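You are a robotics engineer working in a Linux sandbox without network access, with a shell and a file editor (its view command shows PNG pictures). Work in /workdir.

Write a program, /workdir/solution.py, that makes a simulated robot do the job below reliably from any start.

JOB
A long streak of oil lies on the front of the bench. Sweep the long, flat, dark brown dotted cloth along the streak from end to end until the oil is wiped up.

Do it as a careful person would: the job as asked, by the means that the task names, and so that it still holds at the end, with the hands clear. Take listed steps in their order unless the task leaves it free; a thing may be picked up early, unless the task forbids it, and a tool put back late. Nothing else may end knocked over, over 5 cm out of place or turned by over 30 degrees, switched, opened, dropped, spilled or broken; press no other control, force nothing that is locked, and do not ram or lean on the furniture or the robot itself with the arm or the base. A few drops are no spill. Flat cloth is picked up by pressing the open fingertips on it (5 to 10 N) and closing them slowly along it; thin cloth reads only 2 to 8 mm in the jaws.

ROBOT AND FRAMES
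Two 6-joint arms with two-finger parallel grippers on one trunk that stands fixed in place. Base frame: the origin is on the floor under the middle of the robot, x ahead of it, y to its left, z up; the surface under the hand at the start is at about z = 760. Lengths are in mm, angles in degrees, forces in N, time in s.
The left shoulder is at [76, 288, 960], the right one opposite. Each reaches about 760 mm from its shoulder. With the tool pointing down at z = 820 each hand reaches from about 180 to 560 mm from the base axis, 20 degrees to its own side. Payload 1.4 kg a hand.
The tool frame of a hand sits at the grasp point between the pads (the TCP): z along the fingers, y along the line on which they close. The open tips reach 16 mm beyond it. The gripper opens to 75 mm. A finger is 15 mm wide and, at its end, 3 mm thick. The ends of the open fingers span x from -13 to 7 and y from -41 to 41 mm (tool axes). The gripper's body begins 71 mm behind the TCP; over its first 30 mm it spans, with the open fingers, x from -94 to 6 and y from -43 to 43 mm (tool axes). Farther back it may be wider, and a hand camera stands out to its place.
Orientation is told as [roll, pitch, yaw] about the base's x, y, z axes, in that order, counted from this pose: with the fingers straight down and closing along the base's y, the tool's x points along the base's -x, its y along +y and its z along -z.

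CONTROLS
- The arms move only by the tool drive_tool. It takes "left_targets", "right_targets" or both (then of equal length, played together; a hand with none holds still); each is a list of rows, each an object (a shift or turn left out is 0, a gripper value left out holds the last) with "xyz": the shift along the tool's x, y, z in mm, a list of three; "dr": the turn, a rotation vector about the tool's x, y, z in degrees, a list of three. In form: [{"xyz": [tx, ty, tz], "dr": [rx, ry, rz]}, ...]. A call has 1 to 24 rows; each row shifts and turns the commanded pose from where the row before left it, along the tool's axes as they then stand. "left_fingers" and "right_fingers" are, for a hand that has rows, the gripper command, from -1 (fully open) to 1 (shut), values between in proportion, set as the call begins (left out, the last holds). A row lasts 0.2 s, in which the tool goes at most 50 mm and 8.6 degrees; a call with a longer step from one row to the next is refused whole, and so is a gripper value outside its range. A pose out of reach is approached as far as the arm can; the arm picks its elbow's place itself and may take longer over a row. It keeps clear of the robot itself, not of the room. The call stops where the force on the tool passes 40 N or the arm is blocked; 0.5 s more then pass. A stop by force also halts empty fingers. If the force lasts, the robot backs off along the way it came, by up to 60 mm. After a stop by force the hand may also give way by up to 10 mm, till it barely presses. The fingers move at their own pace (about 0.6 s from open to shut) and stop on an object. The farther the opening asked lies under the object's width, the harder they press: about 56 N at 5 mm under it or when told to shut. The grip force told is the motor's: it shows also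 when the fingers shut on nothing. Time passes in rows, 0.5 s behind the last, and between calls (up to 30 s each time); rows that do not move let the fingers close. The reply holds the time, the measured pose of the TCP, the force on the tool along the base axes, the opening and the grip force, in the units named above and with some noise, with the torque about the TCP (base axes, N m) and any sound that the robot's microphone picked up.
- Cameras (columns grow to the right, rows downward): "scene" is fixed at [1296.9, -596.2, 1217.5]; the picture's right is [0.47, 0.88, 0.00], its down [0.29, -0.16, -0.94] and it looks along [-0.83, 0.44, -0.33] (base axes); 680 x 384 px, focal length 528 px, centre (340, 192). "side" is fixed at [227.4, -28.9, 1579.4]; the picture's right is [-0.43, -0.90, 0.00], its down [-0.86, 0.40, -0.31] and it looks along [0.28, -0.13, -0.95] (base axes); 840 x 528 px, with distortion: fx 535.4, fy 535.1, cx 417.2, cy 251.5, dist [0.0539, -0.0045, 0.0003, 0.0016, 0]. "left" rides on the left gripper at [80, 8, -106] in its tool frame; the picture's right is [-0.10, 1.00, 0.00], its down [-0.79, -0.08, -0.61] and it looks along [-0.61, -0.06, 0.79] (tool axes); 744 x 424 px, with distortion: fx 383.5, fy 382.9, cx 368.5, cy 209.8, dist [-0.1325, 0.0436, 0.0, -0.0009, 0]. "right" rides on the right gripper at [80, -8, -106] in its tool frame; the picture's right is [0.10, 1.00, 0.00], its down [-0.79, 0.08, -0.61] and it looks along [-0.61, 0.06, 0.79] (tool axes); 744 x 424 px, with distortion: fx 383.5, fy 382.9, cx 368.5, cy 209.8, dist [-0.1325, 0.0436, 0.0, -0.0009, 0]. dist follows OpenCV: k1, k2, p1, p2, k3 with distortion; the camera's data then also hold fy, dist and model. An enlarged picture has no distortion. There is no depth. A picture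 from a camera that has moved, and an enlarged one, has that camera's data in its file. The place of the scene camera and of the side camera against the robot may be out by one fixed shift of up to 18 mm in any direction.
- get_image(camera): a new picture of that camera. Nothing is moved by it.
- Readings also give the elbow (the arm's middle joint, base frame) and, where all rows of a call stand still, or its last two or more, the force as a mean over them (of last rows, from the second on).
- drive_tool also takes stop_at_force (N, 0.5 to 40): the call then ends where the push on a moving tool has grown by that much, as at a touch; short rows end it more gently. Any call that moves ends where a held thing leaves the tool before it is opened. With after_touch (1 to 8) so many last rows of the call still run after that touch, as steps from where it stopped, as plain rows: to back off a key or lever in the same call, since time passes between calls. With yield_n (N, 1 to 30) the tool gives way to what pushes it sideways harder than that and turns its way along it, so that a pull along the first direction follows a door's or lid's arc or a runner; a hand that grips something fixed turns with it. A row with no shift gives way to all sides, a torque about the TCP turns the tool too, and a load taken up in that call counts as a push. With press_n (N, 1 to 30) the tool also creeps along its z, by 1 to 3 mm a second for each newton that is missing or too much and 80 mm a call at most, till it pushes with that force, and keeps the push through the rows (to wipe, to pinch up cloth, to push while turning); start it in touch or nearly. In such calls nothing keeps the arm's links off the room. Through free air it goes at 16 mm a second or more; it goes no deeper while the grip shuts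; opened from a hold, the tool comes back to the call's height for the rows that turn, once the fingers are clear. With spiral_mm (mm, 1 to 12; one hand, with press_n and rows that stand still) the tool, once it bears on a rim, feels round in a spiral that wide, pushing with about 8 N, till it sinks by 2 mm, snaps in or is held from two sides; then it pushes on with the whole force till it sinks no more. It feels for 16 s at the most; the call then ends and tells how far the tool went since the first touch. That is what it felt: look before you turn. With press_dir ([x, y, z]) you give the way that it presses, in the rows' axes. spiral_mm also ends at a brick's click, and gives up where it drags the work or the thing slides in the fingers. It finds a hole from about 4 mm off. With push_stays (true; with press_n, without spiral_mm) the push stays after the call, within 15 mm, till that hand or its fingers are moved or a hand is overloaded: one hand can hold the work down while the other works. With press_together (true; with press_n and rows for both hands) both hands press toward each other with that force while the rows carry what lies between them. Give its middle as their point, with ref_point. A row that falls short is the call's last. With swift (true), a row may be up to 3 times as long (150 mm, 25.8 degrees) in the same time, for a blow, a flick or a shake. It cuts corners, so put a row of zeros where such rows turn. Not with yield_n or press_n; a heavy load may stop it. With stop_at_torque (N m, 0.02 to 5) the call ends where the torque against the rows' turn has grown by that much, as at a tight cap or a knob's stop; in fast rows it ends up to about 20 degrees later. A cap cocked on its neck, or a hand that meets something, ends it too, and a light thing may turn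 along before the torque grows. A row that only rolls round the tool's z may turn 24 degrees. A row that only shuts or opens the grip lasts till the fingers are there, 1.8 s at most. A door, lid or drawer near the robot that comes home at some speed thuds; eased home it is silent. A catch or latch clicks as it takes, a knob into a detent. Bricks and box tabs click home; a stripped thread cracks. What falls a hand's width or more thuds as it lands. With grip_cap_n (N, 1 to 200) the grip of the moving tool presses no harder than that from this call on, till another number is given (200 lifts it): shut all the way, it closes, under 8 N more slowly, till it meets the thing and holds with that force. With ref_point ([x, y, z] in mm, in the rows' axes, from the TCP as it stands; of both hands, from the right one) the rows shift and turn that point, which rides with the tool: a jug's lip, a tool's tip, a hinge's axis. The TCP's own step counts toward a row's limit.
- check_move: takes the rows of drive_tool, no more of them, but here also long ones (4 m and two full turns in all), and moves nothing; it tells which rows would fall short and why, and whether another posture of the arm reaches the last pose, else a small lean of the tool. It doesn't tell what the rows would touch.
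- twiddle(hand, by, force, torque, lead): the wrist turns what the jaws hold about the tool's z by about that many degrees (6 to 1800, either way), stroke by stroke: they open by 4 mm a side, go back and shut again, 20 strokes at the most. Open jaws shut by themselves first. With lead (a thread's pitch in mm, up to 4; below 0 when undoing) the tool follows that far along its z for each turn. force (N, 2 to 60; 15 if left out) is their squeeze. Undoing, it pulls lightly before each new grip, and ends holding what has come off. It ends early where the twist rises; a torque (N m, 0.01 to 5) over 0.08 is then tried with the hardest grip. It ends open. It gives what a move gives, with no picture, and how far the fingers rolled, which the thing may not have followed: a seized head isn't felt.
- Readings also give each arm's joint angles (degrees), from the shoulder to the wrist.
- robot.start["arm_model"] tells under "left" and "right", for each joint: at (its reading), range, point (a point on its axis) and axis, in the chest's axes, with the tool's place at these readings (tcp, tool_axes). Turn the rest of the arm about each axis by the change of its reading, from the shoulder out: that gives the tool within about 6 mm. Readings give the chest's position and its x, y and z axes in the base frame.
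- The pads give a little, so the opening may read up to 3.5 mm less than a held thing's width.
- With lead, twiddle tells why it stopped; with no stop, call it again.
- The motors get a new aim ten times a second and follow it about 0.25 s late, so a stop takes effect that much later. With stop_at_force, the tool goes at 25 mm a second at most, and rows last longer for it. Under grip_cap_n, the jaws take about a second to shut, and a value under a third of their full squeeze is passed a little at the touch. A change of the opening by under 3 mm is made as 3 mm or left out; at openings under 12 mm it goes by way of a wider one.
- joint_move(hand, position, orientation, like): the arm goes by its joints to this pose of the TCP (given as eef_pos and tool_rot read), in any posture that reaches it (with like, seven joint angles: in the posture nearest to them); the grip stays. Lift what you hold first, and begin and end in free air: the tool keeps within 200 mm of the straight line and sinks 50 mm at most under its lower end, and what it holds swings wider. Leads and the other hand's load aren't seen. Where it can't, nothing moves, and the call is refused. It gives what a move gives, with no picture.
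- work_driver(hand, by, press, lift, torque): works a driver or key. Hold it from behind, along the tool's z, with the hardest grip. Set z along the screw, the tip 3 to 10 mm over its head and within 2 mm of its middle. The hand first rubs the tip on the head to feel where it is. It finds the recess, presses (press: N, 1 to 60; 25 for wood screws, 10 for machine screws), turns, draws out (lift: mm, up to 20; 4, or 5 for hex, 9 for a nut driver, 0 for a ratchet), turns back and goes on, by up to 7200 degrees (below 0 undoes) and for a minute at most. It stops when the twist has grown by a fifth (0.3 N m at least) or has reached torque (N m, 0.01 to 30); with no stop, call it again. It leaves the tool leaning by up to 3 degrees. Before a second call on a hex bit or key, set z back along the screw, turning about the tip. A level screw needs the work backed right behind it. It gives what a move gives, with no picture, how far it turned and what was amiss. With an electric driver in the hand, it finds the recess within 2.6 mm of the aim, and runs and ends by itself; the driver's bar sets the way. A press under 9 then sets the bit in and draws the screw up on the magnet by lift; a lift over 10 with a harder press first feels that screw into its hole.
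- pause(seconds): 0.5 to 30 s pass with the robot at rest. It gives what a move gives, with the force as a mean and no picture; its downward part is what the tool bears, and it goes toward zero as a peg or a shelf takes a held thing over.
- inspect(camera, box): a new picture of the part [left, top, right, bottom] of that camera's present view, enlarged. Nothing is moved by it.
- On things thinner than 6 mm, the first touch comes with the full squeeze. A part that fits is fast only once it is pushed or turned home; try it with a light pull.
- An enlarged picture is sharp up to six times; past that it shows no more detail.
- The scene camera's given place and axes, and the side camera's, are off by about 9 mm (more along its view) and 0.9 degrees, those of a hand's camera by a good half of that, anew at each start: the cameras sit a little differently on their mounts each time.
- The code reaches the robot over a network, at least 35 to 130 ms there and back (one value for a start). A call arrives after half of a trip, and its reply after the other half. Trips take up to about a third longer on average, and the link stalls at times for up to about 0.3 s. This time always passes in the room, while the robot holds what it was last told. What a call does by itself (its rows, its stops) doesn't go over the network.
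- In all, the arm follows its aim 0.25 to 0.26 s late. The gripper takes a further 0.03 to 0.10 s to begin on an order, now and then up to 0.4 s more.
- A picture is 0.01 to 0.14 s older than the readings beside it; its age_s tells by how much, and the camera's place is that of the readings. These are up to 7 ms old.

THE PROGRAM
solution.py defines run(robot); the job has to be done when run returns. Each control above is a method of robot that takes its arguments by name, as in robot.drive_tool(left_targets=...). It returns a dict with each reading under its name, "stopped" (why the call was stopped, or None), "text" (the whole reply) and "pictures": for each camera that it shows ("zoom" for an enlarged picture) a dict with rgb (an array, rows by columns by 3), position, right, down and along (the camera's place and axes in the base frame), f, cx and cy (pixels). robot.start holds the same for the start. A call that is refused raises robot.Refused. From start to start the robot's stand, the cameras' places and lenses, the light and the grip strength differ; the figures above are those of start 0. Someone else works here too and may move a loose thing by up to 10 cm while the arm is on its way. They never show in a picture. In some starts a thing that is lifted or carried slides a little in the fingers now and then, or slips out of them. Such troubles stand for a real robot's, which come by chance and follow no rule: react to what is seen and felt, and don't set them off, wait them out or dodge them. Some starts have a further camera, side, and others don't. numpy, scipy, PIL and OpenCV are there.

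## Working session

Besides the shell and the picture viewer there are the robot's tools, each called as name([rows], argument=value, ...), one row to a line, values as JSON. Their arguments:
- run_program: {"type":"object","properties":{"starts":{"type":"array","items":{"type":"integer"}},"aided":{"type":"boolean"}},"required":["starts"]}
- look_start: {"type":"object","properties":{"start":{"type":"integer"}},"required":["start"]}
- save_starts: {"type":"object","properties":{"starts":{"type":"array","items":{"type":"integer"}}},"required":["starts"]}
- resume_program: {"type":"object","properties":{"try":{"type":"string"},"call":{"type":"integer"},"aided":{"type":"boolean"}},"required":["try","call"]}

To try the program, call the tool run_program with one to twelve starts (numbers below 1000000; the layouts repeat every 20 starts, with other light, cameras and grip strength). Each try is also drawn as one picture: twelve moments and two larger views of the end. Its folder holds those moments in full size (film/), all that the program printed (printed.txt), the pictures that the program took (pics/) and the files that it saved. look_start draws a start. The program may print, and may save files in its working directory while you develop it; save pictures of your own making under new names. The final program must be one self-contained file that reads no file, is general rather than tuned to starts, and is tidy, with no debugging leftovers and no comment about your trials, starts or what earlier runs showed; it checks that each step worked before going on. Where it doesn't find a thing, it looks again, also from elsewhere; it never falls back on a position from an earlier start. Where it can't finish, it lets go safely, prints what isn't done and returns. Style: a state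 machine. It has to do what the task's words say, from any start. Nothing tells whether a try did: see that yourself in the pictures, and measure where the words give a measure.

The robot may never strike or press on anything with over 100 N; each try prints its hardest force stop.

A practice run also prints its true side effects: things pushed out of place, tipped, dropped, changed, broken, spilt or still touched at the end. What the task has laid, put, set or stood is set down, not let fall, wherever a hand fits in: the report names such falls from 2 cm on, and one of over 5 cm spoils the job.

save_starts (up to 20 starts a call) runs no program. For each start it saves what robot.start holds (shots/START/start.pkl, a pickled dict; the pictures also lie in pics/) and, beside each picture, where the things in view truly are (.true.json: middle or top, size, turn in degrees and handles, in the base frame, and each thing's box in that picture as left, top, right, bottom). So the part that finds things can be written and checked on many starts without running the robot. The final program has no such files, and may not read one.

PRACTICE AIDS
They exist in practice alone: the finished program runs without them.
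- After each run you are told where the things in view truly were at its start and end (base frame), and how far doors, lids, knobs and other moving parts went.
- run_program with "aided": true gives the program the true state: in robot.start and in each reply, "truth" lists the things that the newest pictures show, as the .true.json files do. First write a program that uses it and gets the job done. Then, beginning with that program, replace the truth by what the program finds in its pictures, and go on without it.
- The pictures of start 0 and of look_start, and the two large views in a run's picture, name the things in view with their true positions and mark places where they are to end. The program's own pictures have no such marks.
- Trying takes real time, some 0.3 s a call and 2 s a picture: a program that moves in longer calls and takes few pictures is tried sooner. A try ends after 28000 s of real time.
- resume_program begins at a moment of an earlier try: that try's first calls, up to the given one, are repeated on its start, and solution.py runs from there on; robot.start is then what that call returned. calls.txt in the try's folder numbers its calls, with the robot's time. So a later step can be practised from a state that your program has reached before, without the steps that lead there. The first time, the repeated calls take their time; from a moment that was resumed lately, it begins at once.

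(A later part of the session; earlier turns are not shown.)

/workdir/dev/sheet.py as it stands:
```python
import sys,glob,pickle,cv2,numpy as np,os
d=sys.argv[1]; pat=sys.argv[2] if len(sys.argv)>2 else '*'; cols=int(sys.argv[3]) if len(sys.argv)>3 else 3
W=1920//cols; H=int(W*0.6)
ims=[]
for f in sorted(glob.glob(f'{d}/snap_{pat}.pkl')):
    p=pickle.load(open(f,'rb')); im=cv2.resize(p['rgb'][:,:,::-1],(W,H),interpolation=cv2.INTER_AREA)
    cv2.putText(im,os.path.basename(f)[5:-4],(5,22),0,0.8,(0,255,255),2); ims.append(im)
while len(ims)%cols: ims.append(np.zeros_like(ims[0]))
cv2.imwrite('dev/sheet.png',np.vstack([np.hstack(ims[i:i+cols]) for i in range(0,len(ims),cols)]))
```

run_program(starts=[0,2,13,18], aided=true)

```text
start 0: the program ran to its end; ended at 128 s after 67 calls; force stops 0; side effects: none; picture: runs/005_start0/film.png
truly, at the start (base frame, mm): dotted arm cloth middle [660.0, -142.0, 766.0], its own corners [[597.0, -9.0, 763.0], [625.0, -281.0, 763.0], [630.0, -282.0, 769.0], [603.0, -11.0, 769.0]], 53% lying open; bench drawer middle [458.0, 80.0, 669.0], slid to 0.0 (shut 0.0, open 250.0)
truly, at the end (base frame, mm): dotted arm cloth middle [615.0, -159.0, 770.0], its own corners [[536.0, -180.0, 763.0], [603.0, -269.0, 763.0], [611.0, -273.0, 769.0], [562.0, -168.0, 790.0]], 40% lying open; bristle hank middle [650.0, 472.0, 774.0], turned -20.0 degrees; paper band middle [650.0, 472.0, 774.0], turned -20.0 degrees; bench drawer middle [458.0, 80.0, 669.0], slid to 0.0 (shut 0.0, open 250.0)
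truly, parts that move: bench drawer slides from 0 (shut) to 250 (open) mm: 0 at the start, 0 to 0 on the way, 0 at the end; black feeder lever turns from 0 (shut) to 8 (open) degrees: -0 at the start, -0 to -0 on the way, -0 at the end
streak [463.6   2.7] [  0.8 100. ] 204.37654047515156 {'left': array([462.4,   4.1]), 'right': array([451. ,  -3.9])}
pinch [ 644. -148.] cloth [ 654.  -146.1] w 8.8 -> CARRY
Done: the oil is wiped up and the cloth lies on the bench.
survey find_oil find_cloth approach pinch carry sweep sweep check put_back verify

start 2: the program ran to its end; ended at 124 s after 68 calls; force stops 0; side effects: none; picture: runs/005_start2/film.png
truly, at the start (base frame, mm): dotted arm cloth middle [660.0, -92.0, 766.0], its own corners [[597.0, 41.0, 763.0], [625.0, -231.0, 763.0], [630.0, -232.0, 769.0], [603.0, 39.0, 769.0]], 53% lying open; bench drawer middle [458.0, 130.0, 669.0], slid to 0.0 (shut 0.0, open 250.0); hairpin wire middle [739.0, -78.0, 760.0], turned -81.0 degrees; hairpin wire middle [740.0, -71.0, 762.0], turned -83.0 degrees; hairpin wire middle [744.0, -70.0, 763.0], turned -81.0 degrees; hairpin wire middle [746.0, -66.0, 764.0], turned -84.0 degrees; hairpin wire middle [752.0, -81.0, 767.0], turned -82.0 degrees; hairpin wire middle [751.0, -71.0, 765.0], turned -82.0 degrees; hairpin wire middle [754.0, -76.0, 766.0], turned -85.0 degrees; hairpin wire middle [750.0, -67.0, 760.0], turned -82.0 degrees; hairpin wire middle [753.0, -62.0, 762.0], turned -85.0 degrees; hairpin wire middle [756.0, -68.0, 763.0], turned -82.0 degrees; hairpin wire middle [760.0, -81.0, 764.0], turned -85.0 degrees; hairpin wire middle [759.0, -64.0, 769.0], turned -85.0 degrees; hairpin wire middle [763.0, -69.0, 767.0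], turned -83.0 degrees; hairpin wire middle [764.0, -75.0, 765.0], turned -83.0 degrees
truly, at the end (base frame, mm): dotted arm cloth middle [612.0, -121.0, 769.0], its own corners [[511.0, -125.0, 763.0], [605.0, -231.0, 763.0], [611.0, -233.0, 769.0], [527.0, -125.0, 771.0]], 42% lying open; bench drawer middle [458.0, 130.0, 669.0], slid to 0.0 (shut 0.0, open 250.0); bristle hank middle [650.0, 522.0, 774.0], turned -20.0 degrees; paper band middle [650.0, 522.0, 774.0], turned -20.0 degrees
truly, parts that move: bench drawer slides from 0 (shut) to 250 (open) mm: 0 at the start, 0 to 0 on the way, 0 at the end
streak [469.5  42.1] [  2.4 100. ] 210.73516501274614 {'left': array([464.8,  35.2]), 'right': array([474.2,  50.5])}
pinch [ 652. -106.] cloth [ 670.4 -100.1] w 8.3 -> CARRY
Done: the oil is wiped up and the cloth lies on the bench.
survey find_oil find_cloth approach pinch carry sweep sweep check put_back verify

start 13: the program ran to its end; ended at 116 s after 62 calls; force stops 0; side effects: none; picture: runs/005_start13/film.png
truly, at the start (base frame, mm): dotted arm cloth middle [660.0, -92.0, 766.0], its own corners [[597.0, 41.0, 763.0], [625.0, -231.0, 763.0], [630.0, -232.0, 769.0], [603.0, 39.0, 769.0]], 53% lying open; bench drawer middle [458.0, 130.0, 669.0], slid to 0.0 (shut 0.0, open 250.0); hairpin wire middle [739.0, -78.0, 760.0], turned -81.0 degrees; hairpin wire middle [740.0, -71.0, 762.0], turned -83.0 degrees; hairpin wire middle [744.0, -70.0, 763.0], turned -81.0 degrees; hairpin wire middle [752.0, -81.0, 767.0], turned -82.0 degrees; hairpin wire middle [746.0, -66.0, 764.0], turned -84.0 degrees; hairpin wire middle [751.0, -71.0, 765.0], turned -82.0 degrees; hairpin wire middle [754.0, -76.0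, 766.0], turned -85.0 degrees; hairpin wire middle [750.0, -67.0, 760.0], turned -82.0 degrees; hairpin wire middle [753.0, -62.0, 762.0], turned -85.0 degrees; hairpin wire middle [760.0, -81.0, 764.0], turned -85.0 degrees; hairpin wire middle [756.0, -68.0, 763.0], turned -82.0 degrees; hairpin wire middle [759.0, -64.0, 769.0], turned -85.0 degrees; hairpin wire middle [763.0, -69.0, 767.0], turned -83.0 degrees; hairpin wire middle [764.0, -75.0, 765.0], turned -83.0 degrees
truly, at the end (base frame, mm): dotted arm cloth middle [610.0, -123.0, 769.0], its own corners [[509.0, -127.0, 763.0], [595.0, -228.0, 763.0], [600.0, -228.0, 769.0], [521.0, -126.0, 771.0]], 42% lying open; bench drawer middle [458.0, 130.0, 669.0], slid to 0.0 (shut 0.0, open 250.0); bristle hank middle [650.0, 522.0, 774.0], turned -20.0 degrees; paper band middle [650.0, 522.0, 774.0], turned -20.0 degrees
truly, parts that move: bench drawer slides from 0 (shut) to 250 (open) mm: 0 at the start, 0 to 0 on the way, 0 at the end
streak [452.9  63.1] [ -0.2 100. ] 210.2775239222268 {'left': array([456.8,  47.8]), 'right': array([473.6,  71. ])}
pinch [ 658. -108.] cloth [677.2 -84.1] w 8.4 -> CARRY
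Done: the oil is wiped up and the cloth lies on the bench.
survey find_oil find_cloth approach pinch carry sweep sweep check put_back verify

start 18: the program ran to its end; ended at 119 s after 66 calls; force stops 0; side effects: none; picture: runs/005_start18/film.png
truly, at the start (base frame, mm): dotted arm cloth middle [610.0, -92.0, 766.0], its own corners [[547.0, 41.0, 763.0], [575.0, -231.0, 763.0], [580.0, -232.0, 769.0], [553.0, 39.0, 769.0]], 53% lying open; bench drawer middle [408.0, 130.0, 669.0], slid to 0.0 (shut 0.0, open 250.0); hairpin wire middle [689.0, -78.0, 760.0], turned -81.0 degrees; hairpin wire middle [690.0, -71.0, 762.0], turned -83.0 degrees; hairpin wire middle [694.0, -70.0, 763.0], turned -81.0 degrees; hairpin wire middle [702.0, -81.0, 767.0], turned -82.0 degrees; hairpin wire middle [696.0, -66.0, 764.0], turned -84.0 degrees; hairpin wire middle [701.0, -71.0, 765.0], turned -82.0 degrees; hairpin wire middle [704.0, -76.0, 766.0], turned -85.0 degrees; hairpin wire middle [700.0, -67.0, 760.0], turned -82.0 degrees; hairpin wire middle [703.0, -62.0, 762.0], turned -85.0 degrees; hairpin wire middle [710.0, -81.0, 764.0], turned -85.0 degrees; hairpin wire middle [706.0, -68.0, 763.0], turned -82.0 degrees; hairpin wire middle [709.0, -64.0, 769.0], turned -85.0 degrees; hairpin wire middle [713.0, -69.0, 767.0], turned -83.0 degrees; hairpin wire middle [714.0, -75.0, 765.0], turned -83.0 degrees
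truly, at the end (base frame, mm): dotted arm cloth middle [573.0, -100.0, 772.0], its own corners [[493.0, -97.0, 764.0], [515.0, -186.0, 763.0], [519.0, -188.0, 769.0], [507.0, -94.0, 771.0]], 38% lying open; bench drawer middle [408.0, 130.0, 669.0], slid to 0.0 (shut 0.0, open 250.0); bristle hank middle [600.0, 522.0, 774.0], turned -20.0 degrees; paper band middle [600.0, 522.0, 774.0], turned -20.0 degrees; black feeder lever middle [672.0, 464.0, 831.0], turned to -0.0 degrees (shut 0.0, open 8.0); blue rod lock knob middle [719.0, 464.0, 996.0], turned to -0.0 degrees (shut 0.0, open 120.0); bristle hank middle [618.0, 585.0, 774.0], turned -90.0 degrees; paper band middle [618.0, 585.0, 774.0], turned -90.0 degrees
truly, parts that move: bench drawer slides from 0 (shut) to 250 (open) mm: 0 at the start, 0 to 0 on the way, 0 at the end; black feeder lever turns from 0 (shut) to 8 (open) degrees: -0 at the start, -0 to -0 on the way, -0 at the end; blue rod lock knob turns from 0 (shut) to 120 (open) degrees: -0 at the start, -0 to -0 on the way, -0 at the end
streak [406.4  45.9] [ 3.5 99.9] 204.3633052214765 {'left': array([400.6,  44.8]), 'right': array([411. ,  80.7])}
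pinch [618. -74.] cloth [626.5 -70.9] w 7.8 -> CARRY
Done: the oil is wiped up and the cloth lies on the bench.
survey find_oil find_cloth approach pinch carry sweep sweep check put_back verify
```

```bash
cd /workdir; cut -c1-230 runs/005_start13/log.txt;  python3 dev/sheet.py runs/005_start13 '*' 4
```

```text
  1    2.0 survey     r n= 7 aim=[ 300. -340.  950.][0. 0. 0.] tip=[ 301.8 -339.5  950. ] rot=[-0.1, 0.0, -0.2] camh=313 F=[4.1, -0.8, 0.5] w=75.0 g=0 el=104.0 TRUE [660.0, -92.0, 766.0] top 771.0 open 0.53
  2    4.3 survey     l n= 8 aim=[300. 340. 950.][ 0.  0. -0.] tip=[301.1 341.3 948.5] rot=[0.6, 0.4, 0.0] camh=310 F=[1.9, -0.5, 0.8] w=75.0 g=0 el=104.0 TRUE [660.0, -92.0, 766.0] top 771.0 open 0.53
  3 image side TRUE [660.0, -92.0, 766.0] top 771.0 open 0.53
  4 image scene TRUE [660.0, -92.0, 766.0] top 771.0 open 0.53
  5 image side TRUE [660.0, -92.0, 766.0] top 771.0 open 0.53
  6 image scene TRUE [660.0, -92.0, 766.0] top 771.0 open 0.53
  7    7.7 find_oil   l n=10 aim=[336.7  52.5 972.3][  0. -14.  -0.] tip=[336.9  53.3 972.1] rot=[-0.6, -13.8, -0.1] camh=310 F=[-2.9, 3.6, -2.9] w=75.0 g=0 el=80.3 TRUE [660.0, -92.0, 766.0] top 771.0 open 0.53
  8 image left TRUE [660.0, -92.0, 766.0] top 771.0 open 0.53
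  9   10.5 find_oil   l n=10 aim=[300. 340. 950.][-0.  0.  0.] tip=[299.2 340.7 949.6] rot=[0.5, -0.2, 0.4] camh=310 F=[-2.8, -1.7, -1.3] w=75.0 g=0 el=104.9 TRUE [660.0, -92.0, 766.0] top 771.0 open 0.53
 10   13.8 find_oil   r n=13 aim=[338.6  54.7 967.8][  0. -16.  -0.] tip=[340.2  54.5 971.9] rot=[0.5, -16.1, 0.1] camh=308 F=[-3.6, -5.9, -3.7] w=75.0 g=0 el=47.6 TRUE [660.0, -92.0, 766.0] top 771.0 open 0.53
 11 image right TRUE [660.0, -92.0, 766.0] top 771.0 open 0.53
 12   16.4 find_cloth r n= 8 aim=[505.2 -75.5 955.3][  0. -24.  -0.] tip=[501.7 -76.8 958.2] rot=[0.0, -24.1, -0.4] camh=278 F=[0.2, 0.7, 0.8] w=75.0 g=0 el=52.0 TRUE [660.0, -92.0, 766.0] top 771.0 open 0.53
 13 image right TRUE [660.0, -92.0, 766.0] top 771.0 open 0.53
find_cloth [681.3 -84.5] 31384.0 None
 14   18.5 approach   r n= 5 aim=[605.7 -84.5 860.7][  0.  -32.    5.3] tip=[603.  -86.6 863.8] rot=[0.0, -31.8, 5.0] camh=167 F=[-11.9, -4.5, -1.4] w=75.0 g=0 el=49.2 TRUE [660.0, -92.0, 766.0] top 771.0 open 0.53
 15 image right TRUE [660.0, -92.0, 766.0] top 771.0 open 0.53
approach [677.2 -84.1] 33300.0 (array([ 658., -108.]), 5.188831310974322)
 16   22.6 pinch      r n=16 aim=[ 658. -108.  782.][  0.  -36.    5.2] tip=[ 656.8 -106.2  784. ] rot=[-0.2, -36.0, 5.2] camh=77 F=[5.53, 2.54, 0.86] w=75.0 g=0 el=43.5 TRUE [660.0, -92.0, 766.0] top 771.0 open 0.53
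 17   24.1 pinch      r n= 4 aim=[ 658.6 -108.9  775. ][  0.1 -36.    5.2] tip=[ 659.4 -105.7  784.3] rot=[0.0, -36.6, 5.1] camh=76 F=[-2.55, -0.73, 1.4] w=75.0 g=0 el=43.7 TRUE [660.0, -92.0, 766.0] top 771.0 open 0.53
 18   25.5 pinch      r n= 4 aim=[ 657.9 -110.1  768. ][  0.1 -35.7   5.2] tip=[ 659.8 -105.3  778. ] rot=[0.1, -36.9, 5.0] camh=69 F=[-0.78, 0.43, 2.14] w=75.0 g=0 el=44.8 TRUE [660.0, -92.0, 765.0] top 771.0 open 0.53
 19   27.0 pinch      r n= 4 aim=[ 657.  -111.4  761. ][  0.1 -35.2   5.3] tip=[ 660.5 -105.7  776.8] rot=[0.5, -36.9, 4.9] camh=68 F=[-2.3, -0.05, 2.88] w=75.0 g=0 el=44.8 TRUE [660.0, -92.0, 765.0] top 771.0 open 0.52
 20   28.4 pinch      r n= 4 aim=[ 655.8 -112.5  754. ][ -0.2 -34.8   5.5] tip=[ 661.8 -105.8  775.8] rot=[0.6, -37.0, 4.8] camh=66 F=[-9.04, -2.47, 4.17] w=75.0 g=0 el=44.4 TRUE [661.0, -92.0, 765.0] top 771.0 open 0.52
 21   29.8 pinch      r n= 4 aim=[ 653.9 -113.6  747. ][ -0.5 -34.3   5.6] tip=[ 664.4 -105.4  774.9] rot=[0.7, -37.5, 4.8] camh=64 F=[-1.8, 0.69, 5.13] w=74.8 g=0 el=43.9 TRUE [663.0, -92.0, 765.0] top 771.0 open 0.52
 22   31.3 pinch      r n= 4 aim=[ 650.7 -114.9  740. ][ -0.8 -33.5   5.8] tip=[ 664.4 -105.7  774.5] rot=[0.5, -37.5, 5.0] camh=64 F=[-9.47, -2.32, 5.6] w=74.8 g=0 el=43.9 TRUE [663.0, -92.0, 765.0] top 771.0 open 0.52
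 23   32.7 pinch      r n= 4 aim=[ 647.5 -116.1  733. ][ -1.  -32.8   5.9] tip=[ 665.2 -105.3  774. ] rot=[0.4, -37.6, 5.1] camh=63 F=[-1.63, 0.18, 7.31] w=74.8 g=0 el=43.8 TRUE [664.0, -92.0, 765.0] top 771.0 open 0.52
 24 image right TRUE [664.0, -92.0, 765.0] top 771.0 open 0.52
 25   34.9 pinch      r n= 2 aim=[ 647.5 -116.1  733. ][ -1.  -32.8   5.9] tip=[ 668.1 -106.   774.3] rot=[0.4, -38.4, 5.0] camh=61 F=[-4.02, -0.78, 6.52] w=57.9 g=1 el=44.2 TRUE [666.0, -94.0, 767.0] top 790.0 open 0.49
 26   36.4 pinch      r n= 2 aim=[ 647.5 -116.1  733. ][ -1.  -32.8   5.9] tip=[ 670.2 -105.8  774.4] rot=[0.5, -38.9, 4.9] camh=60 F=[0.89, 1.02, 6.22] w=44.5 g=1 el=44.3 TRUE [666.0, -96.0, 767.0] top 795.0 open 0.48
 27   37.6 pinch      r n= 2 aim=[ 647.5 -116.1  733. ][ -1.  -32.8   5.9] tip=[ 670.3 -106.2  774.3] rot=[0.5, -38.9, 4.9] camh=60 F=[-4.68, -0.88, 6.04] w=29.8 g=1 el=44.3 TRUE [666.0, -97.0, 768.0] top 797.0 open 0.45
 28   38.9 pinch      r n= 2 aim=[ 647.5 -116.1  733. ][ -1.  -32.8   5.9] tip=[ 671.1 -106.   774.3] rot=[0.6, -38.8, 4.9] camh=61 F=[-2.87, -0.6, 6.08] w=14.5 g=7 el=43.4 TRUE [667.0, -97.0, 768.0] top 799.0 open 0.41
 29   39.9 pinch      r n= 2 aim=[ 647.5 -116.1  733. ][ -1.  -32.8   5.9] tip=[ 671.5 -105.8  774.4] rot=[0.5, -38.9, 4.9] camh=60 F=[-7.1, -2.54, 6.44] w=8.4 g=53 el=43.2 TRUE [667.0, -97.0, 768.0] top 801.0 open 0.4
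 30   44.5 carry      r n=19 aim=[ 453.3 -192.1  785. ][  6.1 -21.2  -1. ] tip=[ 455.7 -190.5  782.2] rot=[5.4, -21.3, -0.1] camh=107 F=[5.0, 1.6, -1.1] w=8.1 g=53 el=110.6 TRUE [456.0, -178.0, 771.0] top 819.0 open 0.4
 31   46.9 sweep      r n= 9 aim=[ 453.3 -192.1  782. ][  6.1 -21.2  -1. ] tip=[ 455.9 -190.4  786.7] rot=[5.6, -22.1, -0.2] camh=110 F=[-0.07, 0.57, 2.32] w=8.1 g=53 el=111.2 TRUE [450.0, -180.0, 773.0] top 824.0 open 0.38
 32   48.4 sweep      r n= 4 aim=[ 452.1 -192.9  775. ][  6.3 -20.7  -1.4] tip=[ 454.9 -191.4  779.5] rot=[5.9, -21.6, -0.5] camh=103 F=[-1.0, 0.15, 2.35] w=7.9 g=53 el=111.6 TRUE [449.0, -180.0, 771.0] top 817.0 open 0.4
 33   49.8 sweep      r n= 4 aim=[ 451.3 -193.3  768. ][  6.3 -20.5  -1.7] tip=[ 455.1 -191.6  773.8] rot=[6.0, -21.7, -0.7] camh=97 F=[-3.26, -0.59, 2.6] w=7.9 g=53 el=112.0 TRUE [449.0, -180.0, 769.0] top 812.0 open 0.4
 34   51.3 sweep      r n= 4 aim=[ 450.4 -193.5  761. ][  6.4 -20.3  -1.9] tip=[ 456.4 -191.2  771.1] rot=[6.0, -21.9, -0.7] camh=94 F=[-2.16, -0.29, 5.26] w=7.9 g=53 el=112.1 TRUE [450.0, -180.0, 769.0] top 809.0 open 0.4
 35   56.8 sweep      r n=24 aim=[449.7 196.8 761. ][ 27.9 -20.3  -5. ] tip=[460.1 158.7 777.4] rot=[22.6, -19.7, -4.2] camh=95 F=[-10.5, -12.0, 5.2] w=7.9 g=53 el=49.9 TRUE [458.0, 141.0, 773.0] top 807.0 open 0.28
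 36   57.9 sweep      r n= 2 aim=[449.7 196.8 761. ][ 27.9 -20.3  -5. ] tip=[460.7 191.3 779.4] rot=[27.7, -22.0, -6.0] camh=88 F=[-10.4, -12.7, 5.2] w=7.9 g=52 el=48.2 TRUE [460.0, 173.0, 773.0] top 806.0 open 0.28
 37   63.5 sweep      r n=24 aim=[ 450.4 -193.5  761. ][  6.1 -21.2  -1. ] tip=[ 461.2 -141.   771.6] rot=[12.6, -22.6, -2.3] camh=90 F=[3.8, 3.8, 1.1] w=7.9 g=53 el=110.2 TRUE [454.0, -126.0, 769.0] top 808.0 open 0.4
 38   64.5 sweep      r n= 2 aim=[ 450.4 -193.5  761. ][  6.1 -21.2  -1. ] tip=[ 462.6 -173.3  771.3] rot=[10.7, -23.1, -1.6] camh=90 F=[2.8, 2.7, 0.9] w=7.9 g=53 el=112.1 TRUE [455.0, -157.0, 769.0] top 808.0 open 0.4
 39   67.5 sweep      r n=12 aim=[ 453.3 -192.1  782. ][  6.1 -21.2  -1. ] tip=[ 455.1 -184.6  787.3] rot=[8.0, -21.5, -1.1] camh=111 F=[0.61, 0.54, 1.87] w=7.9 g=53 el=111.1 TRUE [449.0, -170.0, 773.0] top 825.0 open 0.39
 40   69.0 sweep      r n= 4 aim=[ 452.4 -195.8  775. ][  5.1 -21.   -1. ] tip=[ 456.2 -187.3  781.6] rot=[7.4, -21.7, -1.3] camh=105 F=[0.12, 0.87, 2.08] w=7.9 g=52 el=111.4 TRUE [449.0, -171.0, 771.0] top 819.0 open 0.39
 41   70.5 sweep      r n= 4 aim=[ 451.  -198.2  768. ][  4.4 -20.8  -0.9] tip=[ 457.5 -188.2  776.6] rot=[7.0, -21.9, -1.2] camh=99 F=[-0.45, 0.22, 2.29] w=7.9 g=53 el=111.6 TRUE [449.0, -171.0, 770.0] top 814.0 open 0.38
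 42   71.9 sweep      r n= 4 aim=[ 448.9 -200.2  761. ][  3.9 -20.4  -0.8] tip=[ 458.1 -188.6  773.3] rot=[6.9, -22.3, -1.2] camh=95 F=[-0.1, 0.09, 5.4] w=7.9 g=53 el=112.0 TRUE [450.0, -171.0, 769.0] top 811.0 open 0.38
 43   77.5 sweep      r n=24 aim=[460.2 190.1 761. ][ 29.4 -21.8  -5.7] tip=[472.  142.2 777.2] rot=[22.0, -20.5, -4.4] camh=94 F=[6.8, 4.7, 5.4] w=7.9 g=52 el=52.5 TRUE [463.0, 123.0, 773.0] top 807.0 open 0.28
 44   78.7 sweep      r n= 3 aim=[460.2 190.1 761. ][ 29.4 -21.8  -5.7] tip=[472.2 182.9 779.5] rot=[29.0, -23.4, -6.7] camh=84 F=[-6.2, -7.4, 5.5] w=7.9 g=54 el=52.3 TRUE [464.0, 163.0, 773.0] top 806.0 open 0.28
 45   84.2 sweep      r n=24 aim=[ 436.9 -200.2  761. ][  6.2 -21.1  -1.1] tip=[ 447.4 -131.4  771.9] rot=[13.4, -21.9, -2.2] camh=92 F=[7.2, 3.4, -0.3] w=7.9 g=53 el=112.4 TRUE [438.0, -116.0, 769.0] top 808.0 open 0.4
 46   85.5 sweep      r n= 3 aim=[ 436.9 -200.2  761. ][  6.2 -21.1  -1.1] tip=[ 448.8 -181.3  771.2] rot=[11.0, -23.1, -1.8] camh=90 F=[3.6, 2.7, 2.8] w=7.9 g=53 el=116.6 TRUE [439.0, -164.0, 769.0] top 808.0 open 0.4
 47   88.2 check      l n=10 aim=[344.6  40.5 972.3][  0. -14.  -0.] tip=[344.1  39.9 972.5] rot=[-0.6, -13.9, 0.0] camh=310 F=[-2.0, 3.9, -2.4] w=75.0 g=0 el=75.5 TRUE [439.0, -164.0, 769.0] top 808.0 open 0.4
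 48 image left TRUE [439.0, -164.0, 769.0] top 808.0 open 0.4
 49   91.0 check      l n=10 aim=[300. 340. 950.][-0.  0.  0.] tip=[300.6 340.6 949.4] rot=[0.5, -0.1, 0.4] camh=310 F=[-3.0, -0.3, -1.1] w=75.0 g=0 el=104.6 TRUE [439.0, -164.0, 769.0] top 808.0 open 0.4
 50   94.7 put_back   r n=15 aim=[ 633.1 -110.3  785. ][  0.  -32.    5.2] tip=[ 631.8 -105.   789.4] rot=[2.1, -31.7, 4.0] camh=92 F=[-15.0, -6.3, 0.7] w=7.9 g=53 el=48.2 TRUE [602.0, -117.0, 773.0] top 819.0 open 0.37
 51   97.2 put_back   r n= 9 aim=[ 633.1 -110.3  782. ][  0.  -32.    5.2] tip=[ 633.5 -104.3  788.4] rot=[2.2, -32.1, 4.0] camh=90 F=[-0.99, -0.62, 1.46] w=7.9 g=53 el=48.4 TRUE [603.0, -116.0, 773.0] top 818.0 open 0.38
 52   98.6 put_back   r n= 4 aim=[ 632.9 -113.2  775. ][ -1.1 -31.9   5.8] tip=[ 635.1 -106.1  785.4] rot=[1.7, -32.5, 4.0] camh=86 F=[2.23, 0.81, 2.3] w=7.9 g=54 el=48.9 TRUE [604.0, -116.0, 772.0] top 815.0 open 0.38
 53  100.1 put_back   r n= 4 aim=[ 631.9 -115.3  768. ][ -1.9 -31.7   6.4] tip=[ 635.7 -107.7  781.6] rot=[0.9, -32.6, 4.9] camh=82 F=[-0.85, -0.39, 2.3] w=7.9 g=53 el=49.3 TRUE [604.0, -117.0, 771.0] top 811.0 open 0.38
 54  101.5 put_back   r n= 4 aim=[ 630.6 -116.6  761. ][ -2.4 -31.4   6.5] tip=[ 636.3 -108.2  778.1] rot=[0.6, -32.8, 4.9] camh=78 F=[-2.2, -0.56, 2.91] w=7.9 g=53 el=49.7 TRUE [605.0, -117.0, 770.0] top 808.0 open 0.38
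 55  103.0 put_back   r n= 4 aim=[ 629.  -117.6  754. ][ -2.7 -31.    6.6] tip=[ 636.9 -108.4  775.4] rot=[0.7, -33.0, 4.9] camh=75 F=[-1.92, -0.77, 4.93] w=7.9 g=53 el=50.3 TRUE [605.0, -117.0, 769.0] top 805.0 open 0.38
 56  104.2 put_back   r n= 2 aim=[ 629.  -117.6  754. ][ -2.7 -31.    6.6] tip=[ 637.7 -110.3  775.7] rot=[-0.6, -33.3, 5.5] camh=75 F=[0.24, 0.58, 3.82] w=25.9 g=0 el=50.2 TRUE [607.0, -119.0, 769.0] top 802.0 open 0.39
 57  105.5 put_back   r n= 2 aim=[ 629.  -117.6  754. ][ -2.7 -31.    6.6] tip=[ 638.  -110.8  774.9] rot=[-0.8, -33.5, 5.5] camh=74 F=[1.52, 0.5, 3.95] w=48.8 g=0 el=50.5 TRUE [608.0, -122.0, 769.0] top 797.0 open 0.41
 58  106.8 put_back   r n= 2 aim=[ 629.  -117.6  754. ][ -2.7 -31.    6.6] tip=[ 638.8 -111.9  775.1] rot=[-1.0, -33.6, 5.9] camh=74 F=[0.32, 0.18, 3.94] w=74.5 g=0 el=50.5 TRUE [611.0, -123.0, 768.0] top 796.0 open 0.41
 59  109.2 put_back   r n= 9 aim=[ 600.8 -124.2  870. ][ -1.  -33.6   5.9] tip=[ 602.6 -123.8  863.7] rot=[-1.1, -33.4, 6.0] camh=163 F=[6.6, 1.9, -1.2] w=74.7 g=0 el=61.5 TRUE [610.0, -123.0, 769.0] top 805.0 open 0.42
 60  112.1 verify     r n=11 aim=[341.2  77.9 959. ][  0. -20.  -0.] tip=[341.5  77.2 962.8] rot=[0.3, -20.0, 0.4] camh=291 F=[-0.7, -1.6, -0.2] w=74.7 g=0 el=45.7 TRUE [610.0, -123.0, 769.0] top 805.0 open 0.42
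 61 image right TRUE [610.0, -123.0, 769.0] top 805.0 open 0.42
 62  115.8 verify     r n=14 aim=[ 300. -340.  950.][-0.  0. -0.] tip=[ 297.5 -339.   948.1] rot=[-0.2, 0.1, -0.1] camh=311 F=[-2.8, 1.4, -1.5] w=74.7 g=0 el=105.3 TRUE [610.0, -123.0, 769.0] top 805.0 open 0.42
```

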